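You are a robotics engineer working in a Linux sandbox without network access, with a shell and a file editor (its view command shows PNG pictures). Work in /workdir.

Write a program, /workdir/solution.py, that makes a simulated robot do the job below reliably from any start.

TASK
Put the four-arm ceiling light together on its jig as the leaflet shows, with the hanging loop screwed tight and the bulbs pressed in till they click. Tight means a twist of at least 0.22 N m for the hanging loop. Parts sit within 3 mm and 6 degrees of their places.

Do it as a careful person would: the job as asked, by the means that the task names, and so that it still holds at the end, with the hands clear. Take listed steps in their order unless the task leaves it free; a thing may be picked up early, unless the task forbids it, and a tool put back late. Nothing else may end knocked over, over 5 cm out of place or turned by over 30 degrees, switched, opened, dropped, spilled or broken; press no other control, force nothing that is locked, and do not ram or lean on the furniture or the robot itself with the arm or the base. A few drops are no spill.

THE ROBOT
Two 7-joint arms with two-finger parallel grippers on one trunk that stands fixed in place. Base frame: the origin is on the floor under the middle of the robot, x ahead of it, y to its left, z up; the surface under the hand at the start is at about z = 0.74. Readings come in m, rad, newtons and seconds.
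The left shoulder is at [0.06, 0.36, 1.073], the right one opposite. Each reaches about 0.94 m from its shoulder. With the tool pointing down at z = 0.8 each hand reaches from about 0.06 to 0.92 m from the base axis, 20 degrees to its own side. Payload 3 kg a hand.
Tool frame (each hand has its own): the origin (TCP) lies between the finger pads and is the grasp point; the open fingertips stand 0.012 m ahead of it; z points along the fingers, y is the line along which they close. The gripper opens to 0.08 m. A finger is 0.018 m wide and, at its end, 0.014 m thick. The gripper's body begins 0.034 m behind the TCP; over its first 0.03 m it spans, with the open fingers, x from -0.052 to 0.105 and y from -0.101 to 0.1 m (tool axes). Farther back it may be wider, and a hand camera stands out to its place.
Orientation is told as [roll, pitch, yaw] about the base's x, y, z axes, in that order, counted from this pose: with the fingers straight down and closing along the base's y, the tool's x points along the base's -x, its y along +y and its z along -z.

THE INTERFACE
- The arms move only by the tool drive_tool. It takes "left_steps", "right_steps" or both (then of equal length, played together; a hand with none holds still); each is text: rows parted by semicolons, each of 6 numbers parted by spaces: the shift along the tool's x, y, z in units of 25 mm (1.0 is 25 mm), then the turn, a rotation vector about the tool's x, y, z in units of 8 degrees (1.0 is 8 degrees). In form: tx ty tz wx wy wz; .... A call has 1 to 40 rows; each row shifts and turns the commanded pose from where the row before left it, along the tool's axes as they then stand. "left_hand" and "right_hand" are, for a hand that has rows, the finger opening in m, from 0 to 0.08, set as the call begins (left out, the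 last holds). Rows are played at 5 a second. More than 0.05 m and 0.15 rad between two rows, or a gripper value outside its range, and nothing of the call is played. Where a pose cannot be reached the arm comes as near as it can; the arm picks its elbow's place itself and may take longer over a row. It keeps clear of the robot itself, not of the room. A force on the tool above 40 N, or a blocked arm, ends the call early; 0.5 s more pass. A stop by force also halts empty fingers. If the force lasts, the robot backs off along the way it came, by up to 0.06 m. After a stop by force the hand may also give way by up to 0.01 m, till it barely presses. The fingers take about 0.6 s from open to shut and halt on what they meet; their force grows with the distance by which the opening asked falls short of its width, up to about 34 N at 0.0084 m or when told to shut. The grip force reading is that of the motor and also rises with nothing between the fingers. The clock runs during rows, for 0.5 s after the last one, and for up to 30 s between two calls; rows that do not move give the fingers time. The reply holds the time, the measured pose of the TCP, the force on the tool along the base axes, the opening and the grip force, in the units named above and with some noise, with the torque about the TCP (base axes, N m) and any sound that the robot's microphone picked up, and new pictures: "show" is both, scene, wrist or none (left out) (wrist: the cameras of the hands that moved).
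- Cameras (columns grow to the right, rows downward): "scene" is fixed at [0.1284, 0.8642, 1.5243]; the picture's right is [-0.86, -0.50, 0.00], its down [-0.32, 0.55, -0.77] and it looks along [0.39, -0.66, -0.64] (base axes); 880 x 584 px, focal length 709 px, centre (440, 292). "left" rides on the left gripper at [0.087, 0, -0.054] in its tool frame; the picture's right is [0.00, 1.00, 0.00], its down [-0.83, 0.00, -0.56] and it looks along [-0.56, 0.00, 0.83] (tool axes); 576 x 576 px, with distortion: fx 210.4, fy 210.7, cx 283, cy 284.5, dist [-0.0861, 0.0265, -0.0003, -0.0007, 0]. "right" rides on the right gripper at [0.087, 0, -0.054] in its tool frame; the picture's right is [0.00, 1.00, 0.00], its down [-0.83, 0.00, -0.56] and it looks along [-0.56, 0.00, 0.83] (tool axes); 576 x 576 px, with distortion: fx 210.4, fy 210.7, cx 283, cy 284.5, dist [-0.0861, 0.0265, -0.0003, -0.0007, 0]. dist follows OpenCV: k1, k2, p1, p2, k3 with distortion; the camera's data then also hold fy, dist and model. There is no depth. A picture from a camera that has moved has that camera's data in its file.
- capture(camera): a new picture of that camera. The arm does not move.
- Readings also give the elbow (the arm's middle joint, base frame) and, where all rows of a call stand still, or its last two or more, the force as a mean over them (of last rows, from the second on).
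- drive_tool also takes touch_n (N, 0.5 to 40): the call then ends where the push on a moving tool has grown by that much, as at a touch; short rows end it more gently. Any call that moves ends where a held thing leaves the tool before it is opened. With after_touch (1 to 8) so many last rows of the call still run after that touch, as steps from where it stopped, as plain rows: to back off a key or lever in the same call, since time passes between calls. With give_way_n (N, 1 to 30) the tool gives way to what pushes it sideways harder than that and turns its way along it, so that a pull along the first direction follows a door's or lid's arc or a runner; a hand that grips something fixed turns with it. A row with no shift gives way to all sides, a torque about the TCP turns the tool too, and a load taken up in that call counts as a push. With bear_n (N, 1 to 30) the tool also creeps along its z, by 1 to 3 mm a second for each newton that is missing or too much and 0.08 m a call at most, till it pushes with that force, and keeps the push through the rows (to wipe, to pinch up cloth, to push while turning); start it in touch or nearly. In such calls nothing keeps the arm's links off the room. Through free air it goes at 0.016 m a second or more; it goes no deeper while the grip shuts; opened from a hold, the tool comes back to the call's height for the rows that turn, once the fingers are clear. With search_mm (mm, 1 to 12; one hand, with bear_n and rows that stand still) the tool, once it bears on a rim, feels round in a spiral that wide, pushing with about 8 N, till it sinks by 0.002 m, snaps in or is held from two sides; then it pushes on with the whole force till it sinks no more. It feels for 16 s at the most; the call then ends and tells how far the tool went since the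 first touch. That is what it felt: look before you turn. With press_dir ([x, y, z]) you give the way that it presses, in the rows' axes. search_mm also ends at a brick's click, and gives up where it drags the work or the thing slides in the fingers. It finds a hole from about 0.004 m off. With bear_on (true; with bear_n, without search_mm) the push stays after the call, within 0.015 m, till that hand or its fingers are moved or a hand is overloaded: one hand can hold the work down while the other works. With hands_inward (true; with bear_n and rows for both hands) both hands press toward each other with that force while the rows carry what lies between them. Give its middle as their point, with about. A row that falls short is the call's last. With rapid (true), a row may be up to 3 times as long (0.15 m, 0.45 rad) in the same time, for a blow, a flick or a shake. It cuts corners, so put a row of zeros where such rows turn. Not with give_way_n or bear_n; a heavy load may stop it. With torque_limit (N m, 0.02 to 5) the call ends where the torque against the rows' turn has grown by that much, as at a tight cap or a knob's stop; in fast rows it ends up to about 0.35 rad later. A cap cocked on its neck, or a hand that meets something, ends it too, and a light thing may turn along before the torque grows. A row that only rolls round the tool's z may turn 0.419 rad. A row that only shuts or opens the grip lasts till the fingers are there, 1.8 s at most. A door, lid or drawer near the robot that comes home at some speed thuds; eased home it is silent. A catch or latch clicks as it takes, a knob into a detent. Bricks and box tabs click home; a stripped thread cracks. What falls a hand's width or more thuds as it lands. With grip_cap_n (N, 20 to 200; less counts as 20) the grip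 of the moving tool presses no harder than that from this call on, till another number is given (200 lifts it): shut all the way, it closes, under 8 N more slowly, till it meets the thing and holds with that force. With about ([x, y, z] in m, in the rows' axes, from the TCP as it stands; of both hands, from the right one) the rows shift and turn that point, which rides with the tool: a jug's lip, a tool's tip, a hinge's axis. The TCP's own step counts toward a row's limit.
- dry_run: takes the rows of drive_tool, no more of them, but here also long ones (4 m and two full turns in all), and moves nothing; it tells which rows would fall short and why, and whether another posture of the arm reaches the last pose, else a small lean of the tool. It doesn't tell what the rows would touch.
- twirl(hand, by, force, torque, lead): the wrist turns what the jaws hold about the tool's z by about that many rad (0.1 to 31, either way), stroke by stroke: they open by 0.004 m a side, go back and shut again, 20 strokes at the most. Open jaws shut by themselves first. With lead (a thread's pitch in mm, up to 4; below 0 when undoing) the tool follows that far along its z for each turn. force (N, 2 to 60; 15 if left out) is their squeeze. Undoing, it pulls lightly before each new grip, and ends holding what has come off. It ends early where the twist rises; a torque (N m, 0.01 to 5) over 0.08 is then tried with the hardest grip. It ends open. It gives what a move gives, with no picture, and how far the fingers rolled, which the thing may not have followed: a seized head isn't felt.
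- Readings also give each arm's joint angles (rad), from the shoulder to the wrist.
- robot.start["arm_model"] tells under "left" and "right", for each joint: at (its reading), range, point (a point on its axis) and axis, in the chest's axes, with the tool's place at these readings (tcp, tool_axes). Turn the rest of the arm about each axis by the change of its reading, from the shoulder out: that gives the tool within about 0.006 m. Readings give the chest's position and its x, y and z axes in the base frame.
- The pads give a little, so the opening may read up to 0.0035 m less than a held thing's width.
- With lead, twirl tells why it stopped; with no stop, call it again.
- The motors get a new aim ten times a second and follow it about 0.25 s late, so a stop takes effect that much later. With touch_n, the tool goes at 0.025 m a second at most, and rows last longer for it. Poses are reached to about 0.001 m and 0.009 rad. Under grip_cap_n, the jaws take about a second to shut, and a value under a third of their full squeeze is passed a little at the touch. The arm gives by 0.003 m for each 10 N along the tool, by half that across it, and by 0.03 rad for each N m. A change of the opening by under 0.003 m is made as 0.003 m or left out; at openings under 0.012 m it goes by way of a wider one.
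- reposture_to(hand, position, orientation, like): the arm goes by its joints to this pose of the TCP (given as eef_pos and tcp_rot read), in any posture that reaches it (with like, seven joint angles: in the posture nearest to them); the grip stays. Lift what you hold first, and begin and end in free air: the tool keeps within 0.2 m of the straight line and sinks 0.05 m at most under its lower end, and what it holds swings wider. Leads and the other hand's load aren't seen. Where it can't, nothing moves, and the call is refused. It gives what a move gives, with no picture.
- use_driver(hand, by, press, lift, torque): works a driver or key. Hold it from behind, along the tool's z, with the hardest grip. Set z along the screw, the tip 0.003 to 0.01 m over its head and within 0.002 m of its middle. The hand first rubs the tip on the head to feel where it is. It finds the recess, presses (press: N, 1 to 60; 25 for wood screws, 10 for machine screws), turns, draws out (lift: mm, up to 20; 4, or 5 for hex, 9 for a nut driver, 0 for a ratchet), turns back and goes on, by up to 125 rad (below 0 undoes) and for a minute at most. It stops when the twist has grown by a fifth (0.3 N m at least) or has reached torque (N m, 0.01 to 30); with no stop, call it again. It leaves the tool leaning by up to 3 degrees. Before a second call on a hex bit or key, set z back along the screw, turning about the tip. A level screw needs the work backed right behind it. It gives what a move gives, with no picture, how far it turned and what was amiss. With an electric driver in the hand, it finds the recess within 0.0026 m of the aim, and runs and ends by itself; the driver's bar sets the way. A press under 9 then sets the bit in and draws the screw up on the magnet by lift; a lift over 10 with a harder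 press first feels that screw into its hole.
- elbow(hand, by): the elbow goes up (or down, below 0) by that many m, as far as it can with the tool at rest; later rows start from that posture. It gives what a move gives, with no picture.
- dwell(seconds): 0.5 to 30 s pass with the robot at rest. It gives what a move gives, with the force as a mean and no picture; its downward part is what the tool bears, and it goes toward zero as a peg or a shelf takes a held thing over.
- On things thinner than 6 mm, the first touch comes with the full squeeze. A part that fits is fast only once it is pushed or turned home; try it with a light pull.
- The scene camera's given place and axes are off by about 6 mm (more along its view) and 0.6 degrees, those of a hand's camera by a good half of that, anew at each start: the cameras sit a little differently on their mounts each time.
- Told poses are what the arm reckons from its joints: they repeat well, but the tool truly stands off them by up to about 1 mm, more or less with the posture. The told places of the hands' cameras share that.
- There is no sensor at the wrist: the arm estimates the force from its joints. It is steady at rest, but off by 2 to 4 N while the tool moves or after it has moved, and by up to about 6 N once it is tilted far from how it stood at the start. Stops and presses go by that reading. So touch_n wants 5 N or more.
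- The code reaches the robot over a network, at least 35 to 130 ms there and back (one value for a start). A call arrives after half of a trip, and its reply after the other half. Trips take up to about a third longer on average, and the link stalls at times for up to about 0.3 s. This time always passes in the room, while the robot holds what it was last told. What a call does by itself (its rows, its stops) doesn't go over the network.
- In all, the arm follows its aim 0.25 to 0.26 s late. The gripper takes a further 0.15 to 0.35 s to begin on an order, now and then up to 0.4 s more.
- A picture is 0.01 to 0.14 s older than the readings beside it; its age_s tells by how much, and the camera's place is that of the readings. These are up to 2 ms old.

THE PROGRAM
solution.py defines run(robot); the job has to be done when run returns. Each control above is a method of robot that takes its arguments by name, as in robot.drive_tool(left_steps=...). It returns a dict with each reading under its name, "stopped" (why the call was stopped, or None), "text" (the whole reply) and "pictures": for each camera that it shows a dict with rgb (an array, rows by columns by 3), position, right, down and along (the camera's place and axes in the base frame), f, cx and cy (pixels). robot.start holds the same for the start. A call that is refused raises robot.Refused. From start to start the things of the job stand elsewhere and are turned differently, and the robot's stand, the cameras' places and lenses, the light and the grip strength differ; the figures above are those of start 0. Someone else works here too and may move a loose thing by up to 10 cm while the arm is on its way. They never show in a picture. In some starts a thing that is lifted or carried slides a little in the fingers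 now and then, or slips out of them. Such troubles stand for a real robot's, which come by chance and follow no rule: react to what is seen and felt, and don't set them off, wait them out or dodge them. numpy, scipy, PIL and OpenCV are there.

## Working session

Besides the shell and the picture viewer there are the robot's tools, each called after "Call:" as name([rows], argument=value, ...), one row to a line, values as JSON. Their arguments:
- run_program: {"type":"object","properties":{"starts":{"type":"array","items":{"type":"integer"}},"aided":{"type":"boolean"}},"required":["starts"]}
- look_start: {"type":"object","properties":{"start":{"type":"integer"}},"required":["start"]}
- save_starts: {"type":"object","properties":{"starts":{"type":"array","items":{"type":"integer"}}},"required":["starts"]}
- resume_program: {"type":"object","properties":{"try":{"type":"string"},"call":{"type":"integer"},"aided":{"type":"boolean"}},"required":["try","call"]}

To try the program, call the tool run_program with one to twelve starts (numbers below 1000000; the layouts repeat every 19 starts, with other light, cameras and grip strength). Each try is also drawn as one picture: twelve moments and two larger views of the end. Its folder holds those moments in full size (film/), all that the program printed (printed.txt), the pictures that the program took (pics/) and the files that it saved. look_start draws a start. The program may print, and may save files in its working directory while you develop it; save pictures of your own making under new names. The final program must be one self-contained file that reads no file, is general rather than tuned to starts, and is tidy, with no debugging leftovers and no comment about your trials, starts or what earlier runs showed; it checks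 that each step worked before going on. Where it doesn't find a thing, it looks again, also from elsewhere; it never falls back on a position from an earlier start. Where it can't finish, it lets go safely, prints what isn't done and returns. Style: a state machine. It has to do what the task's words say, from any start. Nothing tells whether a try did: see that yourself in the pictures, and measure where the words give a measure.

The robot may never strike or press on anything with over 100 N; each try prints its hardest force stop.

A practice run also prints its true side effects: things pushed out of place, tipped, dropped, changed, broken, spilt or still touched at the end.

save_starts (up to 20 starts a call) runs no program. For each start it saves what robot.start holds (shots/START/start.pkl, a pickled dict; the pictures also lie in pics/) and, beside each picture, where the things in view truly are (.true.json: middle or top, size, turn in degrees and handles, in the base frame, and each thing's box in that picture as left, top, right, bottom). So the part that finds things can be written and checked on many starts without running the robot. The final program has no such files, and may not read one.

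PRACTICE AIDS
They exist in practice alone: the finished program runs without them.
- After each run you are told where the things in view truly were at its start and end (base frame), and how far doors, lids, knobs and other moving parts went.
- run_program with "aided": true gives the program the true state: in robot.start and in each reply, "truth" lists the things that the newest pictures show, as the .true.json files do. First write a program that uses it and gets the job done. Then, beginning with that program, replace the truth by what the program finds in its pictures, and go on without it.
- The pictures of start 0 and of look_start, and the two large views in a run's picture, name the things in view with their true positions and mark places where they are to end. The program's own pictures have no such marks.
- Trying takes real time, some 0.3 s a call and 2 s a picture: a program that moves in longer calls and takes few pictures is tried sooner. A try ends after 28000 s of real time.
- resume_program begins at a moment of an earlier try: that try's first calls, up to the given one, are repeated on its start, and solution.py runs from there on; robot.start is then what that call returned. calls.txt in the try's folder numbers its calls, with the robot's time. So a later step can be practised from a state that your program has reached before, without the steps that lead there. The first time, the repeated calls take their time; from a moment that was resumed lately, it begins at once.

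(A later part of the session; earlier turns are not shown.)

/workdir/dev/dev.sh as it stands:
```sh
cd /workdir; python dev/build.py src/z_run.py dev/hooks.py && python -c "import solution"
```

```bash
cd /workdir; cat src/i_plan.py src/j_bench.py
```

```text
# ---------------------------------------------------------------- planning

class Grip:
    """A way to hold a part, in millimetres and degrees.

    along, out, aside: where the tool stands: along the part's axis, along its x, and along the line of closing.
    skew: by how much the fingers are turned from closing square across a lying part.
    tips: how far they stay over the bench at least.
    flat: whether they must close square to the plane of a standing part.
    fits: whether the part can be put on the light like this, or only be moved."""

    def __init__(self, along, width, pitch, gap, cost, fits, out=0, aside=0, skew=0, tips=2, flat=False):
        self.point, self.width, self.aside, self.tips = np.array([out, 0, along]) * MM, width * MM, aside * MM, tips * MM
        self.pitch, self.skew, self.cost, self.fits, self.flat = pitch * DEG, skew * DEG, cost, fits, flat
        self.opening = min(self.width + 2 * gap * MM, 0.08)

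    def tool(self, place, yaw):
        rotation = tool_rotation(yaw, self.pitch)
        if stands(place):
            rotation = turn(turn_onto(Z, place[:3, 2])) @ rotation
        point = apply(place, self.point) + rotation[:, 1] * self.aside
        lowest = BENCH + self.tips - (finger_sections(self.opening)[:, 0] @ rotation[2]).min()
        return pose(np.r_[point[:2], max(point[2], lowest)], rotation)

    def tools(self, place):
        if stands(place) and not self.flat:
            return [self.tool(place, yaw) for yaw in YAWS]
        yaw = heading(place[:3, 0 if stands(place) else 2]) + self.skew
        return [self.tool(place, yaw), self.tool(place, yaw + math.pi)]

    def follow(self, tool, before, place):
        """The pose of the tool that was planned for one place of the part, for a place near it."""
        axis = 0 if stands(before) else 2
        return self.tool(place, yaw_of(tool) + heading(place[:3, axis]) - heading(before[:3, axis]))

    def backed_off(self, tool, by):
        """A pose on the way by which the hand comes."""
        return shifted(tool, Z * by)


class Pinch(Grip):
    """The last resort for a part in any attitude: the hand comes along its own axis, from any side."""

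    def __init__(self, shape, along, width, out=0, spins=range(0, 360, 15), lay=np.eye(3)):
        super().__init__(along, width, 0, 6, 7, False, out, tips=1)
        self.shape = shape
        self.rotations = lay @ np.array([tool_rotation(spin * DEG, pitch) for spin in spins for pitch in YAWS])

    def tools(self, place):
        rotations = place[:3, :3] @ self.rotations
        rotations = rotations[(rotations[:, 2, 2] < -0.5) & (np.abs(rotations[:, 2, 1]) < 0.6)]
        point = apply(place, self.point)
        tips = (rotations[:, 2] @ finger_sections(self.opening).reshape(-1, 3).T).min(1)
        raised = np.maximum(BENCH + self.tips - tips - point[2], 0)[:, None]
        on_pads = (np.abs(raised * rotations[:, 2]) < [11 * MM, 3 * MM, 11 * MM]).all(1)
        tools = [pose(origin, rotation) for origin, rotation in zip(point + Z * raised[on_pads], rotations[on_pads])]
        return np.reshape([tool for tool in tools if self.passes(inverse(tool) @ place)], (-1, 4, 4))

    def passes(self, hold):
        """Whether the open hand slides over the part without touching it."""
        x, y, z = apply(hold, self.shape.points).T
        fingers = (np.abs(x) < 13 * MM) & (np.abs(y) > self.opening / 2 - MM) & (z < 15 * MM)
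        return not np.any(fingers | (z < np.where(np.abs(x) < 29 * MM, -31 * MM, -41 * MM)))

    def follow(self, tool, before, place):
        return place @ inverse(before) @ tool

    def backed_off(self, tool, by):
        return tool @ pose(-Z * by)


HOVER = 0.07    # the distance from which a part is measured before it is taken
LEANS = (0, -20, 20, -35, 35, 45)
SLIGHT = (0, -12, 12)
YAWS = np.arange(24) * 15 * DEG


def grips(along, width, cost=0.0, pitches=LEANS, fitting=(), **how):
    """Grips at several pitches, with wide and narrow gaps between the open fingers and the part."""
    upright = fitting[0] if fitting else 0
    return [Grip(along, width, pitch, gap, cost + extra + 0.4 * ((pitch - upright * (pitch in fitting)) / 35) ** 2,
                 pitch in fitting, **how)
            for pitch in pitches for gap, extra in ((7, 0), (3.5, 0.8), (2, 2.5))]


def mirrored(along, width, cost, pitches=LEANS, aside=0, skew=0, square=0, tips=2):
    return [grip for sign in (-1, 1)
            for grip in grips(along, width, cost, pitches, aside=sign * aside, skew=square + sign * skew, tips=tips)]


STANDING_GRIPS = {
    ARM: (grips(66, 16.9, fitting=LEANS)
          + [grip for out in (-45, -75) for grip in grips(19, 9, 3, out=out, flat=True)]),      # by the bar
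    COLUMN: grips(79, 24, fitting=LEANS),
    LOOP: grips(40, 6, fitting=LEANS, flat=True),
    DISH: (grips(17, 57.4, fitting=LEANS)
           + grips(0, 57.4, 1.5, tips=10)                   # over a leg of the jig
           + mirrored(0, 4.5, 3, SLIGHT, aside=26.5, tips=10)),     # by the wall
    TUBE: grips(34, 23.5, fitting=LEANS) + grips(47, 23.5, 1.5, (0, -20, 20))}
LYING_GRIPS = {
    ARM: (grips(62, 16.9, fitting=(45,)) + mirrored(62, 24, 2, skew=25)
          + [grip for out in (-35, -55, -75) for grip in grips(18.7, 11, 2, out=out, skew=90, tips=1)]),
    COLUMN: grips(42, 33.6, 0, (*LEANS, 55), (55, 45)) + grips(80, 24, 1.5, (45,), (45,)),
    DISH: grips(10, 57.4, fitting=(45,)),
    TUBE: grips(30, 23.5, fitting=(45,)) + grips(20.6, 41.2, 1.5, skew=90),
    LOOP: (grips(8, 20.9, fitting=(45,)) + mirrored(6, 25, 1.5, skew=25)
           + grips(4, 20.9, 3, tips=10) + mirrored(4, 25, 4, skew=25, tips=10)
           + grips(31.7, 32.2, 2, SLIGHT, tips=1) + mirrored(31.7, 32.2, 2, SLIGHT, skew=35, tips=1)    # by the ring
           + grips(24, 47.8, 3, skew=90, tips=1)),          # end to end
    BULB: (grips(29, 24.8, fitting=(45, 35)) + mirrored(28, 31, 1.5, skew=25) + grips(27, 24.8, 3, tips=10)
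           + grips(3, 9.4, 2)                               # by the cap
           + grips(29.2, 58.5, 2.5, skew=90) + mirrored(29.2, 58.5, 4, skew=10, square=90)
           + mirrored(29.2, 73, 5, aside=7, square=90) + mirrored(29.2, 73, 5, aside=7, skew=10, square=90)
           + mirrored(29.2, 73, 5, aside=7, skew=-10, square=90))}


PINCHES = [Pinch(ARM, 66, 16.9), Pinch(ARM, 45, 16.9),
           *[Pinch(ARM, 18.7, 11, out, range(0, 360, 90), turn(Y * math.pi / 2)) for out in (-30, -50, -70)],
           Pinch(COLUMN, 79, 24), Pinch(COLUMN, 42, 33.6), Pinch(COLUMN, 1.5, 76),
           Pinch(LOOP, 7, 20.9), Pinch(LOOP, 31.7, 32.2, spins=range(0, 360, 90)),
           Pinch(DISH, 6, 57.4), Pinch(DISH, 13, 57.4),
           *[Pinch(TUBE, along, 23.5) for along in (8, 20, 33)], Pinch(BULB, 28, 24.8), Pinch(BULB, 7, 9.4)]


def stands(place):
    return place[2, 2] > 0.7


def flipped(place):
    return place[2, 2] < -0.7


def grips_for(shape, place):
    usual = {} if flipped(place) else STANDING_GRIPS if stands(place) else LYING_GRIPS
    return usual.get(shape, []) + [pinch for pinch in PINCHES if pinch.shape is shape]


class Move:
    """A plan to take a thing with a hand and to put it at a goal: on a seat of the light, or aside.

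    With a taker, the thing is handed over on the way, and that hand puts it at the goal."""

    def __init__(self, cost=np.inf, thing=None, hand=None, grip=None, tool=None, goal=None, seat=None, taker=None):
        self.cost, self.thing, self.hand, self.grip, self.tool = cost, thing, hand, grip, tool
        self.goal, self.seat, self.taker = goal, seat, taker

    @property
    def hold(self):
        """The pose of the thing in the tool frame."""
        return inverse(self.tool) @ self.thing.place


def cheapest(moves):
    return min([Move(), *moves], key=lambda move: move.cost)


def takes(hands, thing, terrain, fitting=False, enough=0.0):
    """The ways in which the hands can take a thing, the best first.

    Grips that cost more in themselves than one already found, by over enough, are left out."""
    choice, moves = [grip for grip in grips_for(thing.shape, thing.place) if grip.fits or not fitting], []
    for tier in sorted({int(grip.cost) for grip in choice}):
        if cheapest(moves).cost + enough < tier:
            break
        batch = [(grip, np.array(grip.tools(thing.place))) for grip in choice if int(grip.cost) == tier]
        used = [grip for grip, tools in batch for _ in tools]
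        costs = np.concatenate([grip.cost + crowding(tools, terrain, finger_points(grip.opening)) for grip, tools in batch])
        tools = np.vstack([tools for _, tools in batch])
        for k in [k for k in np.flatnonzero(costs < np.inf) if isinstance(used[k], Pinch)]:
            way = np.array([used[k].backed_off(tools[k], HOVER * share) for share in (0.25, 0.5, 1)])
            costs[k] += crowding(way, terrain, finger_points(used[k].opening)).max()
        for hand in hands:
            totals = strain(hand.chain, tools, terrain, costs + 0.25 * hand.parked)
            for failed in hand.failures:
                totals += 3 * (np.abs(tools - failed) < [0.3, 0.3, 0.3, 0.015]).all((1, 2))
            moves += [Move(cost, thing, hand, grip, tool) for cost, grip, tool in zip(totals, used, tools) if cost < np.inf]
    return sorted(moves, key=lambda move: move.cost)


def distinct(moves, count):
    """The first moves that differ in their hand or in how the thing sits in it, apart from a round thing's turn."""
    chosen = []
    for move in moves:
        axes = slice(0 if move.thing.shape is ARM else 2, 3)
        if len(chosen) < count and all(other.hand is not move.hand or np.abs(other.hold - move.hold)[:3, axes].max() > 0.1
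                                       for other in chosen):
            chosen.append(move)
    return chosen


def best_seating(hand, shape, holds, seats, terrain):
    """Of all holds (with their costs), seats and turns on them the least awkward: its cost, hold, goal and seat."""
    spins = [pose(rotation=turn(Z * yaw)) for yaw in ([0] if shape is ARM else YAWS)]
    ways = [(k, seat.place @ spin, seat) for k in range(len(holds)) for seat in seats for spin in spins]
    tools = np.array([goal @ inverse(holds[k][1]) for k, goal, _ in ways])
    costs = crowding(tools, terrain, seats=np.array([goal[:3, 3] for _, goal, _ in ways]))
    costs = strain(hand.chain, tools, terrain, costs + [holds[k][0] for k, _, _ in ways])
    return costs.min(), *ways[costs.argmin()]


def plan_fitting(hands, thing, seats, terrain):
    """The best move that takes a thing straight to one of the seats."""
    best, options = Move(), takes(hands, thing, terrain, True, 2)
    if thing.shape is ARM:
        for move in options:
            move.cost += 2.5 * (move.hold[0, 0] > 0.55)     # its bar would be hidden behind the fingers
    options = distinct(sorted(options, key=lambda move: move.cost), 80 if thing.shape is ARM else 8)
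    for hand in hands:
        own = [move for move in options if move.hand is hand and move.cost < best.cost]
        if own:
            cost, k, goal, seat = best_seating(hand, thing.shape, [(m.cost, m.hold) for m in own], seats, terrain)
            best = cheapest([best, Move(cost, thing, hand, own[k].grip, own[k].tool, goal, seat)])
    return best


def open_spots(terrain, bare, radius, middle):
    """Spots of the bare bench with room for a thing of this radius, the roomiest and nearest first."""
    room = cv2.distanceTransform(np.uint8(np.pad(bare & (terrain.top == 0), 1)), cv2.DIST_L2, 5)[1:-1, 1:-1] * CELL
    spots = MAP_LOW + np.argwhere(np.ones_like(room[::10, ::10])) * 10 * CELL
    room = room[::10, ::10].ravel() - radius
    worth = np.where(room > 0.025, np.minimum(room, 0.07) - 0.06 * np.linalg.norm(spots - middle[:2], axis=1), -np.inf)
    chosen = []
    while len(chosen) < 16 and worth.max() > -np.inf:
        chosen.append(spots[worth.argmax()])
        worth[np.linalg.norm(spots - chosen[-1], axis=1) < 0.085] = -np.inf
    return chosen


def equal_holds(take):
    """The hold of a take; for a pinched round part those turns of it in which the fingers close along its x."""
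    if not isinstance(take.grip, Pinch) or take.thing.shape not in ROUND:
        return [take.hold]
    return [take.hold @ pose(rotation=turn(Z * (heading(take.hold[1]) + half))) for half in (0, math.pi)]


def plan_aside(hands, thing, seats, terrain, later_terrain, bare):
    """The best move that sets a thing down where it can be taken later and fitted to one of the seats."""
    options, best = distinct(takes(hands, thing, terrain, enough=2), 16), Move()
    spots = open_spots(later_terrain, bare, thing.shape.radius, thing.middle) if options else []
    for rest in [rest for rest in RESTS if rest.shape is thing.shape and rest.slack <= 1 and spots]:
        places = np.array([rest.at(spot, yaw) for spot in spots for yaw in YAWS[::2]])
        if stands(thing.place) and not stands(places[0]):
            continue
        later = cost_from(hands, thing.shape, places, seats, later_terrain) + np.linalg.norm(places[:, :2, 3] - thing.middle[:2], axis=1)
        for take, hold in [(take, hold) for take in options for hold in equal_holds(take)]:
            tools, fingers = places @ inverse(hold), finger_points(take.grip.opening)
            if take.cost + later.min() + 0.3 < best.cost and apply(tools[0], fingers)[:, 2].min() > BENCH - 0.012:
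                costs = strain(take.hand.chain, tools, terrain, take.cost + later + crowding(tools, terrain, fingers))
                goal = tools[costs.argmin()] @ take.hold
                best = cheapest([best, Move(costs.min(), thing, take.hand, take.grip, take.tool, goal)])
    return best


def plan_turning_over(hands, thing, terrain, bare):
    """The best move that takes a dish from behind and lets the other hand set it down the right way up."""
    places = np.array([UPRIGHT[DISH].at(spot, yaw) for yaw in YAWS[::2]
                       for spot in open_spots(terrain, bare, DISH.radius, thing.middle)]).reshape(-1, 4, 4)
    tools, options, best = places @ inverse(HANDED_OVER), takes(hands, thing, terrain), Move()
    for giver, taker in (hands, hands[::-1]):
        take = cheapest(move for move in options if move.hand is giver and move.hold[2, 2] > 0.98)
        if take.thing and len(places):
            costs = strain(taker.chain, tools, terrain, take.cost + crowding(tools, terrain, finger_points(0.072)))
            best = cheapest([best, Move(costs.min(), thing, giver, take.grip, take.tool, places[costs.argmin()], taker=taker)])
    return best


HANDED_OVER = inverse(STANDING_GRIPS[DISH][0].tool(pose(Z * BENCH), 0)) @ pose(Z * BENCH)     # a dish in the taker's hand


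def cost_from(hands, shape, places, seats, terrain):
    """What it would cost the better hand to fit a part from each of the places (twelve headings at each spot)."""
    if flipped(places[0]):
        return np.full(len(places), 8.0)
    grip = min(grips_for(shape, places[0]), key=lambda grip: (not grip.fits, grip.cost))
    tools = np.array([grip.tool(place, heading(place[:3, 0 if stands(place) else 2])) for place in places])
    room = crowding(tools, terrain, finger_points(grip.opening))
    taking = np.array([strain(hand.chain, tools, terrain, room) for hand in hands])
    if stands(places[0]):
        taking = np.repeat(taking.reshape(len(hands), -1, 12).min(2), 12, 1)
    if not grip.fits:
        return taking.min(0) + 5
    spins = [pose(rotation=turn(Z * yaw)) for yaw in (YAWS if shape is ARM and stands(places[0]) else [0])]
    holds = [(0, inverse(tools[0]) @ places[0] @ spin) for spin in spins]
    seating = np.minimum([best_seating(hand, shape, holds, seats, terrain)[0] for hand in hands], 30)
    return (taking + seating[:, None]).min(0) - max(seating.min() - 4, 0)


def viewpoints(hands, spot, terrain, count):
    """The hand that can best look at a spot of the bench from several sides, with its poses."""
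    tools = np.array([pose(np.r_[spot[:2], BENCH + height] - back * level(yaw), tool_rotation(yaw))
                      for back, height in ((0.04, 0.16), (0.05, 0.23), (0.17, 0.19), (0.28, 0.24)) for yaw in YAWS])
    eyes = tools[:, :3, 3] + 0.087 * tools[:, :3, 0]
    near = crowding(tools, terrain, finger_points(0.08)) + 6 * np.linalg.norm(eyes - np.r_[spot[:2], BENCH], axis=1)
    choices = []
    for hand in hands:
        costs, chosen, total = strain(hand.chain, tools, terrain, near), [], 0
        for _ in range(count):
            best = costs.argmin()
            chosen, total = chosen + [tools[best]] * int(costs[best] < np.inf), total + min(costs[best], 20)
            costs = costs + 3 * np.exp(-(np.linalg.norm(eyes - eyes[best], axis=1) / 0.12) ** 2)
        order = np.argsort(hand.chain.solve(chosen)[0][:, 6]) if chosen else []
        choices.append((total + 1.5 * hand.parked, hand, [chosen[k] for k in order]))
    return min(choices, key=lambda choice: choice[0])[1:]


def plan_pushing(hands, point, terrain):
    """The hand that can best press straight down on a point with the tip of one shut finger, and its pose."""
    tools = np.array([pose(point + Z * 12 * MM + level(yaw + math.pi / 2) * 7 * MM, tool_rotation(yaw)) for yaw in YAWS])
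    costs = np.array([strain(hand.chain, tools, terrain, crowding(tools, terrain) + hand.parked) for hand in hands])
    which, best = np.unravel_index(costs.argmin(), costs.shape)
    return hands[which], tools[best]


def plan_screwing(hands, ring, terrain):
    """The hand that can best turn the loop in half turns, and the yaw at which its strokes end."""
    tools = np.array([pose(ring, tool_rotation(yaw)) for yaw in YAWS])
    choices = []
    for hand in hands:
        costs = strain(hand.chain, tools, terrain, crowding(tools, terrain))
        for k, yaw in enumerate(YAWS):
            choices.append((np.roll(costs, 3 - k)[:17].max(), hand, yaw))
    return min(choices, key=lambda choice: choice[0])[1:]


# --------------------------------------------------------------- the bench

NAMES = {ARM: "arm", COLUMN: "column", LOOP: "hanging loop", DISH: "dish", TUBE: "candle tube", BULB: "bulb"}
ORDER = list(NAMES)
WANTED = {JIG: 1, RACK: 1, SLEEVE: 1, ARM: 4, COLUMN: 1, LOOP: 1, DISH: 4, TUBE: 4, BULB: 4}
EASY = 3.0      # a move of this cost is made without looking for a better way
SHOWN = 0.33    # the share of its outline by which a thing is seen to be where it was
HARD = 6.0      # over this cost, neighbours are moved to make room


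class Seat:
    """The place of one part on the light.  It rests on the part of another seat, or on the jig."""

    def __init__(self, jig, shape, offset, under=None):
        self.jig, self.shape, self.offset, self.under = jig, shape, offset, under
        self.part = None
        self.fast = False   # whether its bulb has clicked, or its loop is tight

    @property
    def place(self):
        return self.jig.place @ self.offset

    def turned_like(self, place, other):
        """A place of this seat with the heading of another pose, where the seat leaves that free."""
        return place if self.shape is ARM else pose(place[:3, 3], turn(Z * heading(other[:3, 0])))


class Bench:
    """All that is known of the bench: fixtures, loose parts and the light so far."""

    def __init__(self, jig):
        self.jig, self.things = jig, [jig]
        self.clutter = self.bare = None
        self.hints = []             # matches for missing parts that want a closer look
        self.open_to_the_end = []   # parts that the light will not shut in
        arms = [Seat(self.jig, ARM, pose(level(a) * SOCKET_RADIUS + Z * POST_TOP, turn(Z * a))) for a in QUARTERS]
        column = Seat(self.jig, COLUMN, pose(Z * HUB_TOP))
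        self.loop_seat = Seat(self.jig, LOOP, pose(Z * (HUB_TOP + COLUMN_TOP + THREAD)), column)
        self.seats = [*arms, column, self.loop_seat]
        for shape, height in ((DISH, CUP_TOP), (TUBE, DISH_FLOOR), (BULB, BULB_FOOT)):
            self.seats += [Seat(self.jig, shape, arm.offset @ pose(Z * height), arm) for arm in arms]

    def loose(self, *shapes):
        fitted = [seat.part for seat in self.seats]
        return [thing for thing in self.things if thing.shape in (shapes or ORDER) and thing not in fitted]

    def open_seats(self, *shapes):
        return [seat for seat in self.seats if seat.part is None and seat.shape in (shapes or ORDER)]

    def unclicked(self):
        return [seat for seat in self.seats if seat.shape is BULB and seat.part and not seat.fast]

    def missing(self):
        counts = {shape: count - sum(thing.shape is shape for thing in self.things) for shape, count in WANTED.items()}
        return {shape: count for shape, count in counts.items() if count > 0}

    def missing_parts(self):
        return [shape for shape in self.missing() if shape in ORDER]

    def forget(self, thing):
        self.things.remove(thing)
        for seat in self.seats:
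            seat.part = None if seat.part is thing else seat.part

    def support(self, thing, views, ways):
        """Fits a thing to the views, which moves it only if they show it.  None if it is out of their sight."""
        others = around([other for other in self.things if other is not thing], thing.middle)
        in_sight = Outline(thing.shape, thing.place, views, others).levers
        if len(in_sight) < 25:
            return None
        place, support = measure(thing.shape, thing.place, views, ways, others)
        if support > SHOWN:
            thing.place = place
        return support

    def recheck(self, views, things):
        """Forgets those of the things that are no longer where the views should show them, and returns them."""
        gone = []
        for thing in things:
            near = best_views(views, thing.middle, 3)
            support = self.support(thing, near, thing.rest.ways(thing.place, 2 * MM))
            if support is not None and support < SHOWN:
                gone.append(thing)
        for thing in gone:
            self.forget(thing)
        return gone

    def sits(self, thing, seat, place, views):
        """Whether the views show a part at its place on a seat.  If so, the seat is taken."""
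        ways = shifts(X * 0.6 * MM, Y * 0.6 * MM, Z * 2 * MM) + turns(place[:3, 3], X * DEG, Y * DEG)
        ways += turns(place[:3, 3], Z * (8 if thing.shape is LOOP else 0.5) * DEG)
        thing.rest, thing.place = UPRIGHT[thing.shape], place
        support = self.support(thing, views, ways)
        if support is None or support < SHOWN or np.linalg.norm((thing.place - place)[:3, 3]) > 3 * MM:
            return False
        seat.part = thing
        return True

    def update(self, views, low, high):
        """Brings what is known between two corners of the bench up to date.

        A fitted part that is not seen keeps its seat unless it turns up elsewhere."""
        fitted = {seat: seat.part for seat in self.seats if seat.part}
        self.recheck(views, [thing for thing in self.things[1:] if np.all((low < thing.middle[:2]) & (thing.middle[:2] < high))])
        found, hints = find(views, self.missing(), low, high, self.things)
        self.things += found
        for shape in self.missing_parts():
            while shape in self.missing() and (thing := find_tumbled(views, shape, low, high, self.things)):
                if not thing.sure:
                    hints.append(thing)
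                    break
                self.things.append(thing)
                found.append(thing)
        for thing in found:
            self.adopt(thing, views)
        for seat, part in fitted.items():
            if seat.part is None and seat.shape in self.missing():
                seat.part = part
                self.things.append(part)
        self.hints = sorted(hints + self.hints, key=lambda hint: -hint.score)

    def next_hint(self, searched):
        """Where the likeliest match for a missing part lies that has not been searched yet, or None."""
        spots = [hint.middle for hint in self.hints if hint.shape in self.missing_parts()]
        return next((spot for spot in spots if all(apart(spot, other) > 0.06 for other in searched)), None)

    def adopt(self, thing, views):
        """Takes a newly found thing off the map of clutter, and gives it the seat that it sits on, if any."""
        if self.clutter is not None:
            footprint = np.zeros(self.clutter.shape, np.uint8)
            footprint.reshape(-1)[cells_of(apply(thing.place, thing.shape.points))] = 1
            self.clutter = np.where(cv2.dilate(footprint, disc(6)) > 0, 0, self.clutter)
        for seat in self.open_seats(thing.shape):
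            rest, place = thing.rest, thing.place
            if stands(place) and np.linalg.norm((place - seat.place)[:3, 3]) < 0.012:
                if not self.sits(thing, seat, seat.turned_like(seat.place, place), best_views(views, thing.middle, 3)):
                    thing.rest, thing.place = rest, place

    def terrain(self, *without):
        return Terrain(self.clutter, [thing for thing in self.things if thing not in without])

    def terrain_in_turn(self, thing, *without):
        """The terrain round a part once the light has grown up to its step."""
        steps = ORDER[:ORDER.index(thing.shape) + (WANTED[thing.shape] > 1)]
        grown = self.open_seats(*steps) if steps else []
        return Terrain(self.clutter, [t for t in self.things if t is not thing and t not in without] + grown)

    def aside(self, hands, thing, away_from=None):
        bare = self.bare
        if away_from is not None:
            row, column = np.unravel_index(cells_of(away_from.middle), bare.shape)
            bare = cv2.circle(np.uint8(bare), (int(column), int(row)), round(0.15 / CELL), 0, -1) > 0
        return plan_aside(hands, thing, self.open_seats(thing.shape), self.terrain(thing), self.terrain_in_turn(thing), bare)

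    def freeing_move(self, hands, thing, cost):
        """A move that sets aside a neighbour which makes a part hard or impossible to take, or None."""
        near = sorted((other for other in self.loose() if other is not thing and other.set_aside < 2),
                      key=lambda other: np.linalg.norm(other.middle - thing.middle))
        near = [other for other in near if np.linalg.norm(other.middle - thing.middle) < 0.19]
        for gone in [[other] for other in near] + [near] * (len(near) > 1):
            freed = cheapest(takes(hands, thing, self.terrain(thing, *gone))).cost
            if freed + EASY < cost:
                move = cheapest(self.aside(hands, other, thing) for other in gone)
                if freed + move.cost + 1 < cost:
                    return move
        return None

    def aside_or_freeing(self, hands, thing):
        move = self.aside(hands, thing)
        return (self.freeing_move(hands, thing, move.cost) if move.cost > HARD else None) or move

    def clearing_move(self, hands):
        """A move that takes a part out of the way before the light shuts it in, or None."""
        for thing in self.loose():
            if apart(thing.middle, self.jig.middle) > 0.3 or thing in self.open_to_the_end:
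                continue
            gone = self.loose(*ORDER[:ORDER.index(thing.shape)]) if thing.shape is not ARM else []
            later = cheapest(takes(hands, thing, self.terrain_in_turn(thing, *gone))).cost
            if later > EASY:
                move = self.aside_or_freeing(hands, thing)
                if move.cost < later:
                    return move
            self.open_to_the_end.append(thing)
        return None

    def fitting_move(self, hands):
        """The best move for the step that the light has come to: it fits a part or helps to."""
        shape = self.open_seats()[0].shape
        seats, parts = self.open_seats(shape), self.loose(shape)
        direct = Move()
        for thing in parts:
            direct = cheapest([direct, plan_fitting(hands, thing, seats, self.terrain(thing))])
            if direct.cost < EASY / 2:
                break
        if direct.cost < EASY:
            return direct
        relay = cheapest(self.helping_move(hands, thing) for thing in parts if thing.set_aside < 4)
        return direct if direct.cost < relay.cost + 2 else relay

    def helping_move(self, hands, thing):
        if thing.shape is DISH and flipped(thing.place):
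            move = plan_turning_over(hands, thing, self.terrain(thing), self.bare)
            if move.thing:
                return move
        return self.aside_or_freeing(hands, thing)
```

```bash
cd /workdir; sh dev/dev.sh; cat dev/faults.txt; cat dev/resume.txt; cat dev/hooks.py
```

```text
2580 lines
{}
026_start15
# ---- dev hooks: logging and checkpoints (not part of the final program)
import pickle,os,time,io,traceback,resource
np.set_printoptions(precision=1,suppress=True,linewidth=220)
DEV=dict(call=0,t=0.0,truth=[],job=None,f=None,t0=time.time(),looks={})
SHAPES=dict(JIG=JIG,RACK=RACK,SLEEVE=SLEEVE,ARM=ARM,COLUMN=COLUMN,LOOP=LOOP,DISH=DISH,TUBE=TUBE,BULB=BULB)
SN={v:k for k,v in SHAPES.items()}
def log(*a):
    if DEV['f'] is None:DEV['f']=open('log.txt','a')
    print(f"[{DEV['call']:4d} {DEV['t']:6.0f}]",*a,file=DEV['f'],flush=True)
def statics():
    S={('shape',k):v for k,v in SHAPES.items()}
    S.update({('rest',i):r for i,r in enumerate(RESTS)});S.update({('up',SN[k]):r for k,r in UPRIGHT.items()})
    S.update({('tum',SN[k]):r for k,r in TUMBLED.items()})
    S.update({('state',s.name):s for s in State})
    return S
def dump(obj,robot):
    ids={id(v):k for k,v in statics().items()};ids[id(robot)]=('robot',0)
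    class P(pickle.Pickler):
        def persistent_id(s,o):
            if isinstance(o,type) and globals().get(o.__name__) is o:return ('class',o.__name__)
            if isinstance(o,dict) and 'pictures' in o:return ('reply',0)
            return ids.get(id(o))
    b=io.BytesIO();P(b,2).dump(obj);return __import__('zlib').compress(b.getvalue(),1)
def load(data,robot):
    S=statics();S['robot',0]=robot;S['reply',0]=robot.start if robot else {}
    class U(pickle.Unpickler):
        def persistent_load(s,k):return globals()[k[1]] if k[0]=='class' else S[tuple(k)]
    return U(io.BytesIO(__import__('zlib').decompress(data))).load()
class Spy:
    def __init__(s,robot):s._r=robot;s.start=robot.start;s.Refused=robot.Refused
    def __getattr__(s,name):
        def call(**k):
            try:r=getattr(s._r,name)(**k)
            except s.Refused as e:
                log('REFUSED',name,e);raise
            DEV['call']+=1;DEV['t']=r['time']
            if r.get('pictures'):DEV['truth']=r.get('truth',[])
            extra=[l for l in r['text'].split('\n') if l and not l.startswith(('stops so','left_','right_','time','chest','left joints','right joints','picture'))]
            side=k.get('hand') or ('left' if 'left_steps' in k else 'right')
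            opts={a:(np.round(b,4).tolist() if not isinstance(b,str) else b) for a,b in k.items() if not a.endswith('_steps')}
            n=len(k.get(side+'_steps','').split(';'))
            with open('moves.txt','a') as f:
                print(f"[{DEV['call']:4d} {DEV['t']:6.1f}]",name[:5],side[0],n,opts,'->',np.array(r[side+'_eef_pos'])*1e3,np.degrees(r[side+'_tcp_rot']),'F',np.array(r.get(side+'_mean force',r[side+'_wrist_force'])),'T',r[side+'_torque'],'w',round(r[side+'_width']*1e3,1),'q',r[side+'_joint angles'],extra or '',file=f)
            if extra and not any('as much as was asked' in e for e in extra):log('   !',[e[:150] for e in extra])
            return r
        return call
def true_centre(shape,place):
    return apply(place,{ARM:np.array([-.04375,0,.0375]),BULB:Z*.028,COLUMN:Z*.0425,DISH:Z*.007,TUBE:Z*.0205}.get(shape,shape.middle))
def vs_truth(shape,place):
    key={ARM:'arm',BULB:'bulb',COLUMN:'column',DISH:'dish',TUBE:'tube',LOOP:'loop'}.get(shape)
    c=true_centre(shape,place);T=[t for t in DEV['truth'] if key and key in t['name']]
    if not T:return ''
    t=min(T,key=lambda t:np.linalg.norm(t['centre']-c))
    s=f"ERR {(c-t['centre'])*1e3} tilt {math.degrees(angle_between(place[:3,2],Z)):.1f}/{t['tilt']}"
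    if shape is ARM:s+=f" dyaw {math.degrees(wrap(heading(place[:3,0])-t['yaw']*DEG)):.1f}"
    return s
def wrapm(cls,name,after):
    f=getattr(cls,name)
    def g(s,*a,**k):
        r=f(s,*a,**k);after(s,r,*a,**k);return r
    setattr(cls,name,g)
def _look(h,v):
    R=v.told[:3,:3]
    with open('looks.pkl','ab') as f:
        pickle.dump(dict(call=DEV['call'],side=h.side,pic=dict(position=v.told[:3,3],right=R[:,0],down=R[:,1],along=R[:,2],f=v.focal[0],fy=v.focal[1],cx=v.centre[0],cy=v.centre[1],dist=v.lens),tool=v.tool,opening=v.opening,mount=h.mount,truth=DEV['truth']),f)
wrapm(Hand,'look',_look)
_settle=Hand.settle
def settle(h):
    e=(h.tool-h.aim)[:3,3]*1e3;r=np.degrees(turn_vector(h.tool[:3,:3]@h.aim[:3,:3].T))
    log('    settle',e,r)
    _settle(h)
Hand.settle=settle
wrapm(Job,'tighten',lambda j,r:log('  NOTE tight',j.bench.loop_seat.fast,'idle',j.idle_twist))
wrapm(Bench,'support',lambda b,r,t,*a,**k:log('    support',SN[t.shape],t.middle*1e3,None if r is None else round(r,2),vs_truth(t.shape,t.place)))
_measure=measure
def measure(shape,place,views,ways,*a,**k):
    r=_measure(shape,place,views,ways,*a,**k);DEV['last']=(r[1],(r[0]-place)[:3,3]*1e3,np.degrees(turn_vector(r[0][:3,:3]@place[:3,:3].T)))
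    return r
def last():return 'sup %.2f moved %s %s'%DEV['last']
wrapm(Job,'measure_hold',lambda j,r,v,*a:log('    hold',r,last(),vs_truth(j.move.thing.shape,v.tool@j.hold)))
wrapm(Job,'measure_seat',lambda j,r,seat,*a:log('    seat',last(),None if r is None else r[:3,3]*1e3))
wrapm(Hand,'lower',lambda h,r,tool,*a,**k:log('    lower gap %.1f'%(r*1e3),'xy',(h.tool-tool)[:2,3]*1e3,'F',h.force,'stop' if h.stopped else ''))
wrapm(Hand,'grip',lambda h,r,o:o==0 and log('    grip w %.1f'%(h.width*1e3)))
wrapm(Job,'follow_route',lambda j,r,h,end,*a,**k:r or log('    ROUTE FAILED',h.side,end[:3,3]*1e3,h.stopped))
def describe(m):
    if m.thing is None:return 'no move'
    g=m.grip
    if isinstance(g,Pinch):return f'{m.hand.side} {SN[m.thing.shape]} {m.thing.middle*1e3} cost {m.cost:.1f} PINCH {g.point*1e3} z {m.tool[2,:3].round(2).tolist()} -> ASIDE {m.goal[:3,3]*1e3} {m.goal[2,2]:.2f} {m.taker and m.taker.side}'
    return f"{m.hand.side} {SN[m.thing.shape]} {m.thing.middle*1e3} cost {m.cost:.1f} along {g.point[2]*1e3:.0f} aside {g.aside*1e3:.0f} skew {g.skew/DEG:.0f} pitch {g.pitch/DEG:.0f} open {g.opening*1e3:.0f} yaw {yaw_of(m.tool)/DEG:.0f} -> {'SEAT' if m.seat else 'ASIDE'} {m.goal[:3,3]*1e3}"
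def dev_step(job,state,robot):
    DEV['job']=job
    os.makedirs('ck',exist_ok=True)
    if DEV['call']!=DEV.get('ckcall'):
        DEV['ckcall']=DEV['call'];open(f"ck/{DEV['call']}_{DEV['t']:.1f}.ck",'wb').write(dump((job,state,DEV['call']),robot))
    c=time.process_time();log(state.name)
    return c
def _wrap_state(name):
    f=getattr(Job,name)
    def g(job):
        c=dev_step(job,State[name.upper()],DEV['robot']);DEV['state']=name
        try:r=f(job)
        except Exception:
            log(traceback.format_exc());raise
        if name=='inspect':log('  INSPECTED')
        if name=='choose' and r is State.APPROACH:log('  MOVE',describe(job.move),'cpu %.1f'%(time.process_time()-c))
        if name in('survey','search') and job.bench:log('  missing',{SN[k]:v for k,v in job.bench.missing().items()},'cal',len(job.calibrated),'cpu %.1f'%(time.process_time()-c))
        if name in('survey',) and job.bench:
            for t in job.bench.things:log('     ',SN[t.shape],t.middle*1e3,'%.2f'%t.score,'tilt %.0f'%math.degrees(angle_between(t.place[:3,2],Z)))
        return r
    setattr(Job,name,g)
for _s in State:
    if _s is not State.DONE:_wrap_state(_s.name.lower())
FAULT=eval(open('/workdir/dev/faults.txt').read())
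_drive=Hand.drive
def drive(h,path,stride=0.04,swing=0.13,**k):
    job=DEV['job']
    if FAULT and job.hold is not None and h is job.move.hand and stride==0.022 and DEV.get('state')=='carry' and DEV.get('rolled') is not job.move:
        DEV['rolled']=job.move;rng=DEV.setdefault('rng',np.random.default_rng(int(abs(job.bench.jig.place[:2,3].sum())*1e6)+FAULT.get('seed',0)))
        name=SN[job.move.thing.shape];n=DEV.setdefault('drops',collections.Counter())
        poses=stepped([h.aim,*path],stride,swing)
        if rng.random()<FAULT.get(name,0) and n[name]<2 and len(poses)>8:
            n[name]+=1;m=rng.integers(2,min(len(poses)-4,16 if rng.random()<.75 else 999))
            if not _drive(h,poses[1:m],stride=0.023,swing=0.135):return False
            _drive(h,poses[m:m+3],stride=0.023,swing=0.135,opening=h.width+0.02)
            _drive(h,[],rest=2);_drive(h,[],rest=3,opening=0)
            log('PRINT injected drop',name,h.tool[:3,3]*1e3)
            h.stopped='the held thing left the tool';return False
    return _drive(h,path,stride,swing,**k)
Hand.drive=drive
_push=Job.push_for_click
def push(j,hand,seat):
    if FAULT.get('nopress') and j.hold is not None and j.counts[State.PRESS]%2:
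        seat.fast=hand.heard_click;log('PRINT injected no press',seat.fast);return
    _push(j,hand,seat);log('    click',seat.fast,hand.force)
Job.push_for_click=push
_ft=find_tumbled
def find_tumbled(views,shape,*a):
    c=time.process_time();t=_ft(views,shape,*a);log('NOTE tumbled',SN[shape],len(views),t and (t.middle*1e3,round(t.score,2),vs_truth(shape,t.place)),'cpu %.0f'%(time.process_time()-c));return t
_find=find
def find(views,wanted,low,high,known=()):
    r=_find(views,wanted,low,high,known)
    for t in r[1][:4]:log('    hint',SN[t.shape],t.middle*1e3,round(t.score,2))
    for t in r[0] if len(known)>1 else []:log('NOTE found',SN[t.shape],t.middle*1e3,round(t.score,2),vs_truth(t.shape,t.place))
    return r
_print=print
def print(*a,**k):
    if 'file' not in k:log('PRINT',*a)
    _print(*a,**k)
def run(robot):
    cv2.setNumThreads(1);robot=DEV['robot']=Spy(robot);DEV['t']=robot.start['time']
    if robot.start['time']>0:
        import glob
        folder=open('/workdir/dev/resume.txt').read().split()[0]
        f,=glob.glob(f"/workdir/runs/{folder}*/ck/*_{robot.start['time']:.1f}.ck")
        job,state,DEV['call']=load(open(f,'rb').read(),robot)
        robot.start['arm_model']=pickle.load(open('/workdir/shots/0/start.pkl','rb'))['arm_model']
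        for k,v in Job(robot).__dict__.items():job.__dict__.setdefault(k,v)
        job.bench.__dict__.setdefault('hints',[])
        for t in job.bench.things:
            if t.rest in TUMBLED.values():t.place=right_way_up(t.shape,t.place)
        job.run(state)
    else:Job(robot).run()
    log('END real %.0f cpu %.0f mem %d'%(time.time()-DEV['t0'],time.process_time(),resource.getrusage(0).ru_maxrss/1024))
```

Call:
run_program(starts=[38,48,41,49,50,54], aided=true)

```text
start 38: the program ran to its end; ended at 1614 s after 530 calls; force stops 0; side effects: none; picture: runs/030_start38/film.png
truly, at the start (base frame, m): light arm middle [0.47, 0.331, 0.777], turned -15.0 degrees; glass dish middle [0.458, -0.032, 0.747], turned 61.0 degrees; candle tube middle [0.472, 0.18, 0.76], turned -149.0 degrees; light arm middle [0.613, 0.561, 0.777], turned -141.0 degrees; glass dish middle [0.56, -0.207, 0.747], turned -89.0 degrees; candle tube middle [0.575, -0.275, 0.76], turned -53.0 degrees; light arm middle [0.789, 0.341, 0.777], turned -109.0 degrees; glass dish middle [0.615, -0.041, 0.747], turned 99.0 degrees; candle tube middle [0.565, 0.112, 0.76], turned 23.0 degrees; light arm middle [0.586, 0.22, 0.777], turned 39.0 degrees; glass dish middle [0.773, -0.092, 0.747], turned -81.0 degrees; candle tube middle [0.553, -0.374, 0.76], turned 140.0 degrees; brass column middle [0.695, 0.381, 0.783], turned 11.0 degrees; candle bulb middle [0.731, -0.01, 0.752], turned 118.0 degrees; candle bulb middle [0.718, -0.186, 0.752], turned 100.0 degrees; candle bulb middle [0.883, -0.139, 0.752], turned -10.0 degrees
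truly, at the end (base frame, m): light arm middle [0.75, 0.08, 0.812], turned -45.0 degrees; glass dish middle [0.618, 0.048, 0.811], turned 32.0 degrees; candle tube middle [0.619, 0.049, 0.829], turned -179.0 degrees; light arm middle [0.651, 0.181, 0.812], turned 134.0 degrees; glass dish middle [0.781, 0.21, 0.811], turned 1.0 degrees; candle tube middle [0.782, 0.211, 0.829], turned 36.0 degrees; light arm middle [0.65, 0.08, 0.812], turned -135.0 degrees; glass dish middle [0.619, 0.212, 0.811], turned -141.0 degrees; candle tube middle [0.782, 0.05, 0.829], turned 99.0 degrees; light arm middle [0.75, 0.18, 0.812], turned 45.0 degrees; glass dish middle [0.782, 0.049, 0.811], turned -66.0 degrees; candle tube middle [0.62, 0.212, 0.829], turned -55.0 degrees; brass column middle [0.7, 0.13, 0.841], turned -5.0 degrees; candle bulb middle [0.62, 0.212, 0.868], turned 44.0 degrees; candle bulb middle [0.782, 0.05, 0.868], turned -71.0 degrees; candle bulb middle [0.781, 0.211, 0.868], turned 90.0 degrees
The light is put together.

start 48: the program ran to its end; ended at 1806 s after 596 calls; force stops 0; side effects: none; picture: runs/030_start48/film.png
truly, at the start (base frame, m): light arm middle [0.715, 0.354, 0.777], turned -177.0 degrees; glass dish middle [0.599, -0.037, 0.747], turned -167.0 degrees; candle tube middle [0.771, -0.274, 0.76], turned 55.0 degrees; light arm middle [0.6, 0.06, 0.777], turned -12.0 degrees; glass dish middle [0.932, -0.382, 0.747], turned 28.0 degrees; candle tube middle [0.598, -0.337, 0.76], turned 125.0 degrees; light arm middle [0.778, 0.135, 0.777], turned 91.0 degrees; glass dish middle [0.511, -0.521, 0.747], turned -35.0 degrees; candle tube middle [0.662, -0.243, 0.76], turned 55.0 degrees; light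 arm middle [0.696, 0.206, 0.777], turned 88.0 degrees; glass dish middle [0.518, -0.163, 0.747], turned 73.0 degrees; candle tube middle [0.595, -0.172, 0.76], turned -89.0 degrees; brass column middle [0.575, 0.276, 0.783], turned 6.0 degrees; candle bulb middle [0.494, -0.265, 0.752], turned -54.0 degrees; candle bulb middle [0.535, -0.394, 0.752], turned 161.0 degrees; candle bulb middle [0.585, -0.267, 0.752], turned -136.0 degrees
truly, at the end (base frame, m): light arm middle [0.751, -0.02, 0.812], turned 45.0 degrees; glass dish middle [0.782, -0.151, 0.811], turned 165.0 degrees; candle tube middle [0.619, -0.15, 0.829], turned 11.0 degrees; light arm middle [0.75, -0.12, 0.812], turned -45.0 degrees; glass dish middle [0.783, 0.011, 0.811], turned 100.0 degrees; candle tube middle [0.62, 0.012, 0.829], turned 155.0 degrees; light arm middle [0.65, -0.119, 0.812], turned -135.0 degrees; glass dish middle [0.62, 0.013, 0.811], turned 73.0 degrees; candle tube middle [0.781, -0.151, 0.829], turned 117.0 degrees; light arm middle [0.65, -0.02, 0.812], turned 135.0 degrees; glass dish middle [0.62, -0.151, 0.811], turned -122.0 degrees; candle tube middle [0.783, 0.012, 0.829], turned -120.0 degrees; brass column middle [0.7, -0.069, 0.841], turned -86.0 degrees; candle bulb middle [0.619, -0.151, 0.868], turned -89.0 degrees; candle bulb middle [0.781, -0.152, 0.868], turned -137.0 degrees; candle bulb middle [0.461, -0.321, 0.752], turned -105.0 degrees
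The candle tube slipped out of the fingers.
Not done: 1 x bulb not fitted.

start 41: the program ran to its end; ended at 1845 s after 610 calls; force stops 0; side effects: none; picture: runs/030_start41/film.png
truly, at the start (base frame, m): light arm middle [0.499, -0.058, 0.777], turned 139.0 degrees; glass dish middle [0.562, -0.365, 0.747], turned -36.0 degrees; candle tube middle [0.715, -0.133, 0.76], turned -35.0 degrees; light arm middle [0.555, 0.067, 0.777], turned -141.0 degrees; glass dish middle [0.524, -0.477, 0.747], turned 60.0 degrees; candle tube middle [0.693, -0.211, 0.76], turned 98.0 degrees; light arm middle [0.69, 0.037, 0.777], turned 177.0 degrees; glass dish middle [0.895, -0.506, 0.747], turned -167.0 degrees; candle tube middle [0.579, -0.152, 0.76], turned 140.0 degrees; light arm middle [0.589, 0.252, 0.777], turned -56.0 degrees; glass dish middle [0.622, -0.239, 0.747], turned -93.0 degrees; candle tube middle [0.652, -0.594, 0.76], turned 167.0 degrees; brass column middle [0.874, 0.329, 0.783], turned 153.0 degrees; candle bulb middle [0.603, -0.479, 0.752], turned -33.0 degrees; candle bulb middle [0.806, -0.434, 0.752], turned -78.0 degrees; candle bulb middle [0.663, -0.344, 0.752], turned 51.0 degrees
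truly, at the end (base frame, m): light arm middle [0.599, -0.169, 0.812], turned -136.0 degrees; glass dish middle [0.729, -0.202, 0.811], turned -112.0 degrees; candle tube middle [0.732, -0.039, 0.829], turned -80.0 degrees; light arm middle [0.7, -0.07, 0.812], turned 45.0 degrees; glass dish middle [0.569, -0.038, 0.811], turned 166.0 degrees; candle tube middle [0.567, -0.199, 0.829], turned -86.0 degrees; light arm middle [0.699, -0.171, 0.812], turned -46.0 degrees; glass dish middle [0.567, -0.199, 0.811], turned -48.0 degrees; candle tube middle [0.73, -0.203, 0.829], turned -85.0 degrees; light arm middle [0.6, -0.07, 0.812], turned 135.0 degrees; glass dish middle [0.732, -0.038, 0.811], turned 103.0 degrees; candle tube middle [0.569, -0.039, 0.829], turned 168.0 degrees; brass column middle [0.65, -0.12, 0.841], turned 95.0 degrees; candle bulb middle [0.567, -0.199, 0.868], turned -76.0 degrees; candle bulb middle [0.73, -0.202, 0.868], turned -135.0 degrees; candle bulb middle [0.569, -0.039, 0.868], turned 180.0 degrees
The candle tube slipped out of the fingers.
The light is put together.

start 49: the program ran to its end; ended at 1548 s after 399 calls; force stops 2, the hardest at 40 N; side effects: none; picture: runs/030_start49/film.png
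truly, at the start (base frame, m): light arm middle [0.738, 0.386, 0.777], turned -128.0 degrees; glass dish middle [0.522, 0.085, 0.747], turned -65.0 degrees; candle tube middle [0.563, -0.34, 0.76], turned -67.0 degrees; light arm middle [0.471, 0.187, 0.777], turned -15.0 degrees; glass dish middle [0.631, -0.202, 0.747], turned 159.0 degrees; candle tube middle [0.734, -0.19, 0.76], turned -66.0 degrees; light arm middle [0.638, 0.41, 0.777], turned -85.0 degrees; glass dish middle [0.538, -0.06, 0.747], turned -12.0 degrees; candle tube middle [0.622, -0.334, 0.76], turned 75.0 degrees; light arm middle [0.946, 0.213, 0.777], turned 178.0 degrees; glass dish middle [0.642, -0.103, 0.747], turned 170.0 degrees; candle tube middle [0.511, -0.364, 0.76], turned -78.0 degrees; brass column middle [0.657, 0.228, 0.783], turned 64.0 degrees; candle bulb middle [0.447, -0.139, 0.752], turned 175.0 degrees; candle bulb middle [0.555, -0.187, 0.752], turned 6.0 degrees; candle bulb middle [0.659, -0.483, 0.752], turned -133.0 degrees
truly, at the end (base frame, m): light arm middle [0.7, 0.031, 0.812], turned 45.0 degrees; glass dish middle [0.8, 0.281, 0.747], turned -125.0 degrees; candle tube middle [0.563, -0.34, 0.76], turned -67.0 degrees; light arm middle [0.6, -0.07, 0.812], turned -135.0 degrees; glass dish middle [0.631, -0.202, 0.747], turned 159.0 degrees; candle tube middle [0.734, -0.19, 0.76], turned -66.0 degrees; light arm middle [0.6, 0.03, 0.812], turned 135.0 degrees; glass dish middle [0.38, 0.299, 0.747], turned 17.0 degrees; candle tube middle [0.622, -0.334, 0.76], turned 75.0 degrees; light arm middle [0.7, -0.07, 0.812], turned -46.0 degrees; glass dish middle [0.722, -0.276, 0.747], turned -76.0 degrees; candle tube middle [0.511, -0.364, 0.76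], turned -78.0 degrees; brass column middle [0.65, -0.019, 0.841], turned 157.0 degrees; candle bulb middle [0.447, -0.139, 0.752], turned 175.0 degrees; candle bulb middle [0.555, -0.187, 0.752], turned 6.0 degrees; candle bulb middle [0.659, -0.483, 0.752], turned -133.0 degrees
Not done: 1 x hanging loop not fitted; 4 x dish not fitted; 4 x candle tube not fitted; 4 x bulb not fitted; the hanging loop is not tight.

start 50: the program ran to its end; ended at 1746 s after 554 calls; force stops 0; side effects: none; picture: runs/030_start50/film.png
truly, at the start (base frame, m): light arm middle [0.543, 0.133, 0.777], turned -101.0 degrees; glass dish middle [0.741, 0.004, 0.747], turned 75.0 degrees; candle tube middle [0.538, -0.079, 0.76], turned 67.0 degrees; light arm middle [0.468, -0.006, 0.777], turned 65.0 degrees; glass dish middle [0.461, -0.159, 0.747], turned 68.0 degrees; candle tube middle [0.599, -0.233, 0.76], turned 130.0 degrees; light arm middle [0.714, 0.277, 0.777], turned 52.0 degrees; glass dish middle [0.713, -0.152, 0.747], turned 7.0 degrees; candle tube middle [0.645, -0.332, 0.76], turned -95.0 degrees; light arm middle [0.602, 0.331, 0.777], turned 133.0 degrees; glass dish middle [0.844, -0.468, 0.747], turned 123.0 degrees; candle tube middle [0.584, -0.309, 0.76], turned 88.0 degrees; brass column middle [0.738, 0.44, 0.783], turned -35.0 degrees; candle bulb middle [0.515, -0.248, 0.752], turned -58.0 degrees; candle bulb middle [0.503, -0.364, 0.752], turned -45.0 degrees; candle bulb middle [0.842, -0.332, 0.752], turned -27.0 degrees
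truly, at the end (base frame, m): light arm middle [0.701, 0.03, 0.812], turned 44.0 degrees; glass dish middle [0.732, -0.1, 0.811], turned -165.0 degrees; candle tube middle [0.732, 0.06, 0.829], turned -8.0 degrees; light arm middle [0.6, -0.07, 0.812], turned -135.0 degrees; glass dish middle [0.57, 0.062, 0.811], turned 98.0 degrees; candle tube middle [0.569, -0.101, 0.829], turned -110.0 degrees; light arm middle [0.7, -0.07, 0.812], turned -45.0 degrees; glass dish middle [0.733, 0.06, 0.811], turned 112.0 degrees; candle tube middle [0.732, -0.101, 0.829], turned -20.0 degrees; light arm middle [0.6, 0.03, 0.812], turned 135.0 degrees; glass dish middle [0.569, -0.101, 0.811], turned -72.0 degrees; candle tube middle [0.569, 0.061, 0.829], turned 28.0 degrees; brass column middle [0.649, -0.02, 0.841], turned -68.0 degrees; candle bulb middle [0.731, -0.101, 0.868], turned -121.0 degrees; candle bulb middle [0.569, 0.062, 0.868], turned 45.0 degrees; candle bulb middle [0.732, 0.06, 0.868], turned 90.0 degrees
The light is put together.

start 54: the program ran to its end; ended at 1743 s after 573 calls; force stops 0; side effects: none; picture: runs/030_start54/film.png
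truly, at the start (base frame, m): light arm middle [0.63, 0.423, 0.777], turned -11.0 degrees; glass dish middle [0.595, -0.261, 0.747], turned -116.0 degrees; candle tube middle [0.558, -0.118, 0.76], turned -156.0 degrees; light arm middle [0.526, 0.346, 0.777], turned -7.0 degrees; glass dish middle [0.589, -0.369, 0.747], turned -58.0 degrees; candle tube middle [0.577, 0.048, 0.76], turned -82.0 degrees; light arm middle [0.805, 0.332, 0.777], turned -175.0 degrees; glass dish middle [0.74, -0.082, 0.747], turned -53.0 degrees; candle tube middle [0.933, -0.314, 0.76], turned -167.0 degrees; light arm middle [0.756, 0.195, 0.777], turned 107.0 degrees; glass dish middle [0.802, -0.2, 0.747], turned -85.0 degrees; candle tube middle [0.481, -0.334, 0.76], turned -144.0 degrees; brass column middle [0.352, 0.186, 0.783], turned -82.0 degrees; candle bulb middle [0.695, -0.393, 0.752], turned -99.0 degrees; candle bulb middle [0.638, -0.146, 0.752], turned -69.0 degrees; candle bulb middle [0.548, -0.059, 0.752], turned -101.0 degrees
truly, at the end (base frame, m): light arm middle [0.701, 0.13, 0.812], turned 45.0 degrees; glass dish middle [0.732, 0.0, 0.811], turned -25.0 degrees; candle tube middle [0.732, -0.001, 0.829], turned 54.0 degrees; light arm middle [0.599, 0.031, 0.812], turned -136.0 degrees; glass dish middle [0.57, 0.163, 0.811], turned 152.0 degrees; candle tube middle [0.57, 0.163, 0.829], turned 53.0 degrees; light arm middle [0.7, 0.03, 0.812], turned -45.0 degrees; glass dish middle [0.569, 0.0, 0.811], turned 37.0 degrees; candle tube middle [0.732, 0.161, 0.829], turned 57.0 degrees; light arm middle [0.601, 0.131, 0.812], turned 134.0 degrees; glass dish middle [0.733, 0.161, 0.811], turned -175.0 degrees; candle tube middle [0.568, 0.0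, 0.829], turned 141.0 degrees; brass column middle [0.65, 0.081, 0.841], turned -115.0 degrees; candle bulb middle [0.732, -0.001, 0.868], turned -121.0 degrees; candle bulb middle [0.732, 0.161, 0.868], turned 90.0 degrees; candle bulb middle [0.57, 0.162, 0.868], turned 45.0 degrees
The light is put together.
```

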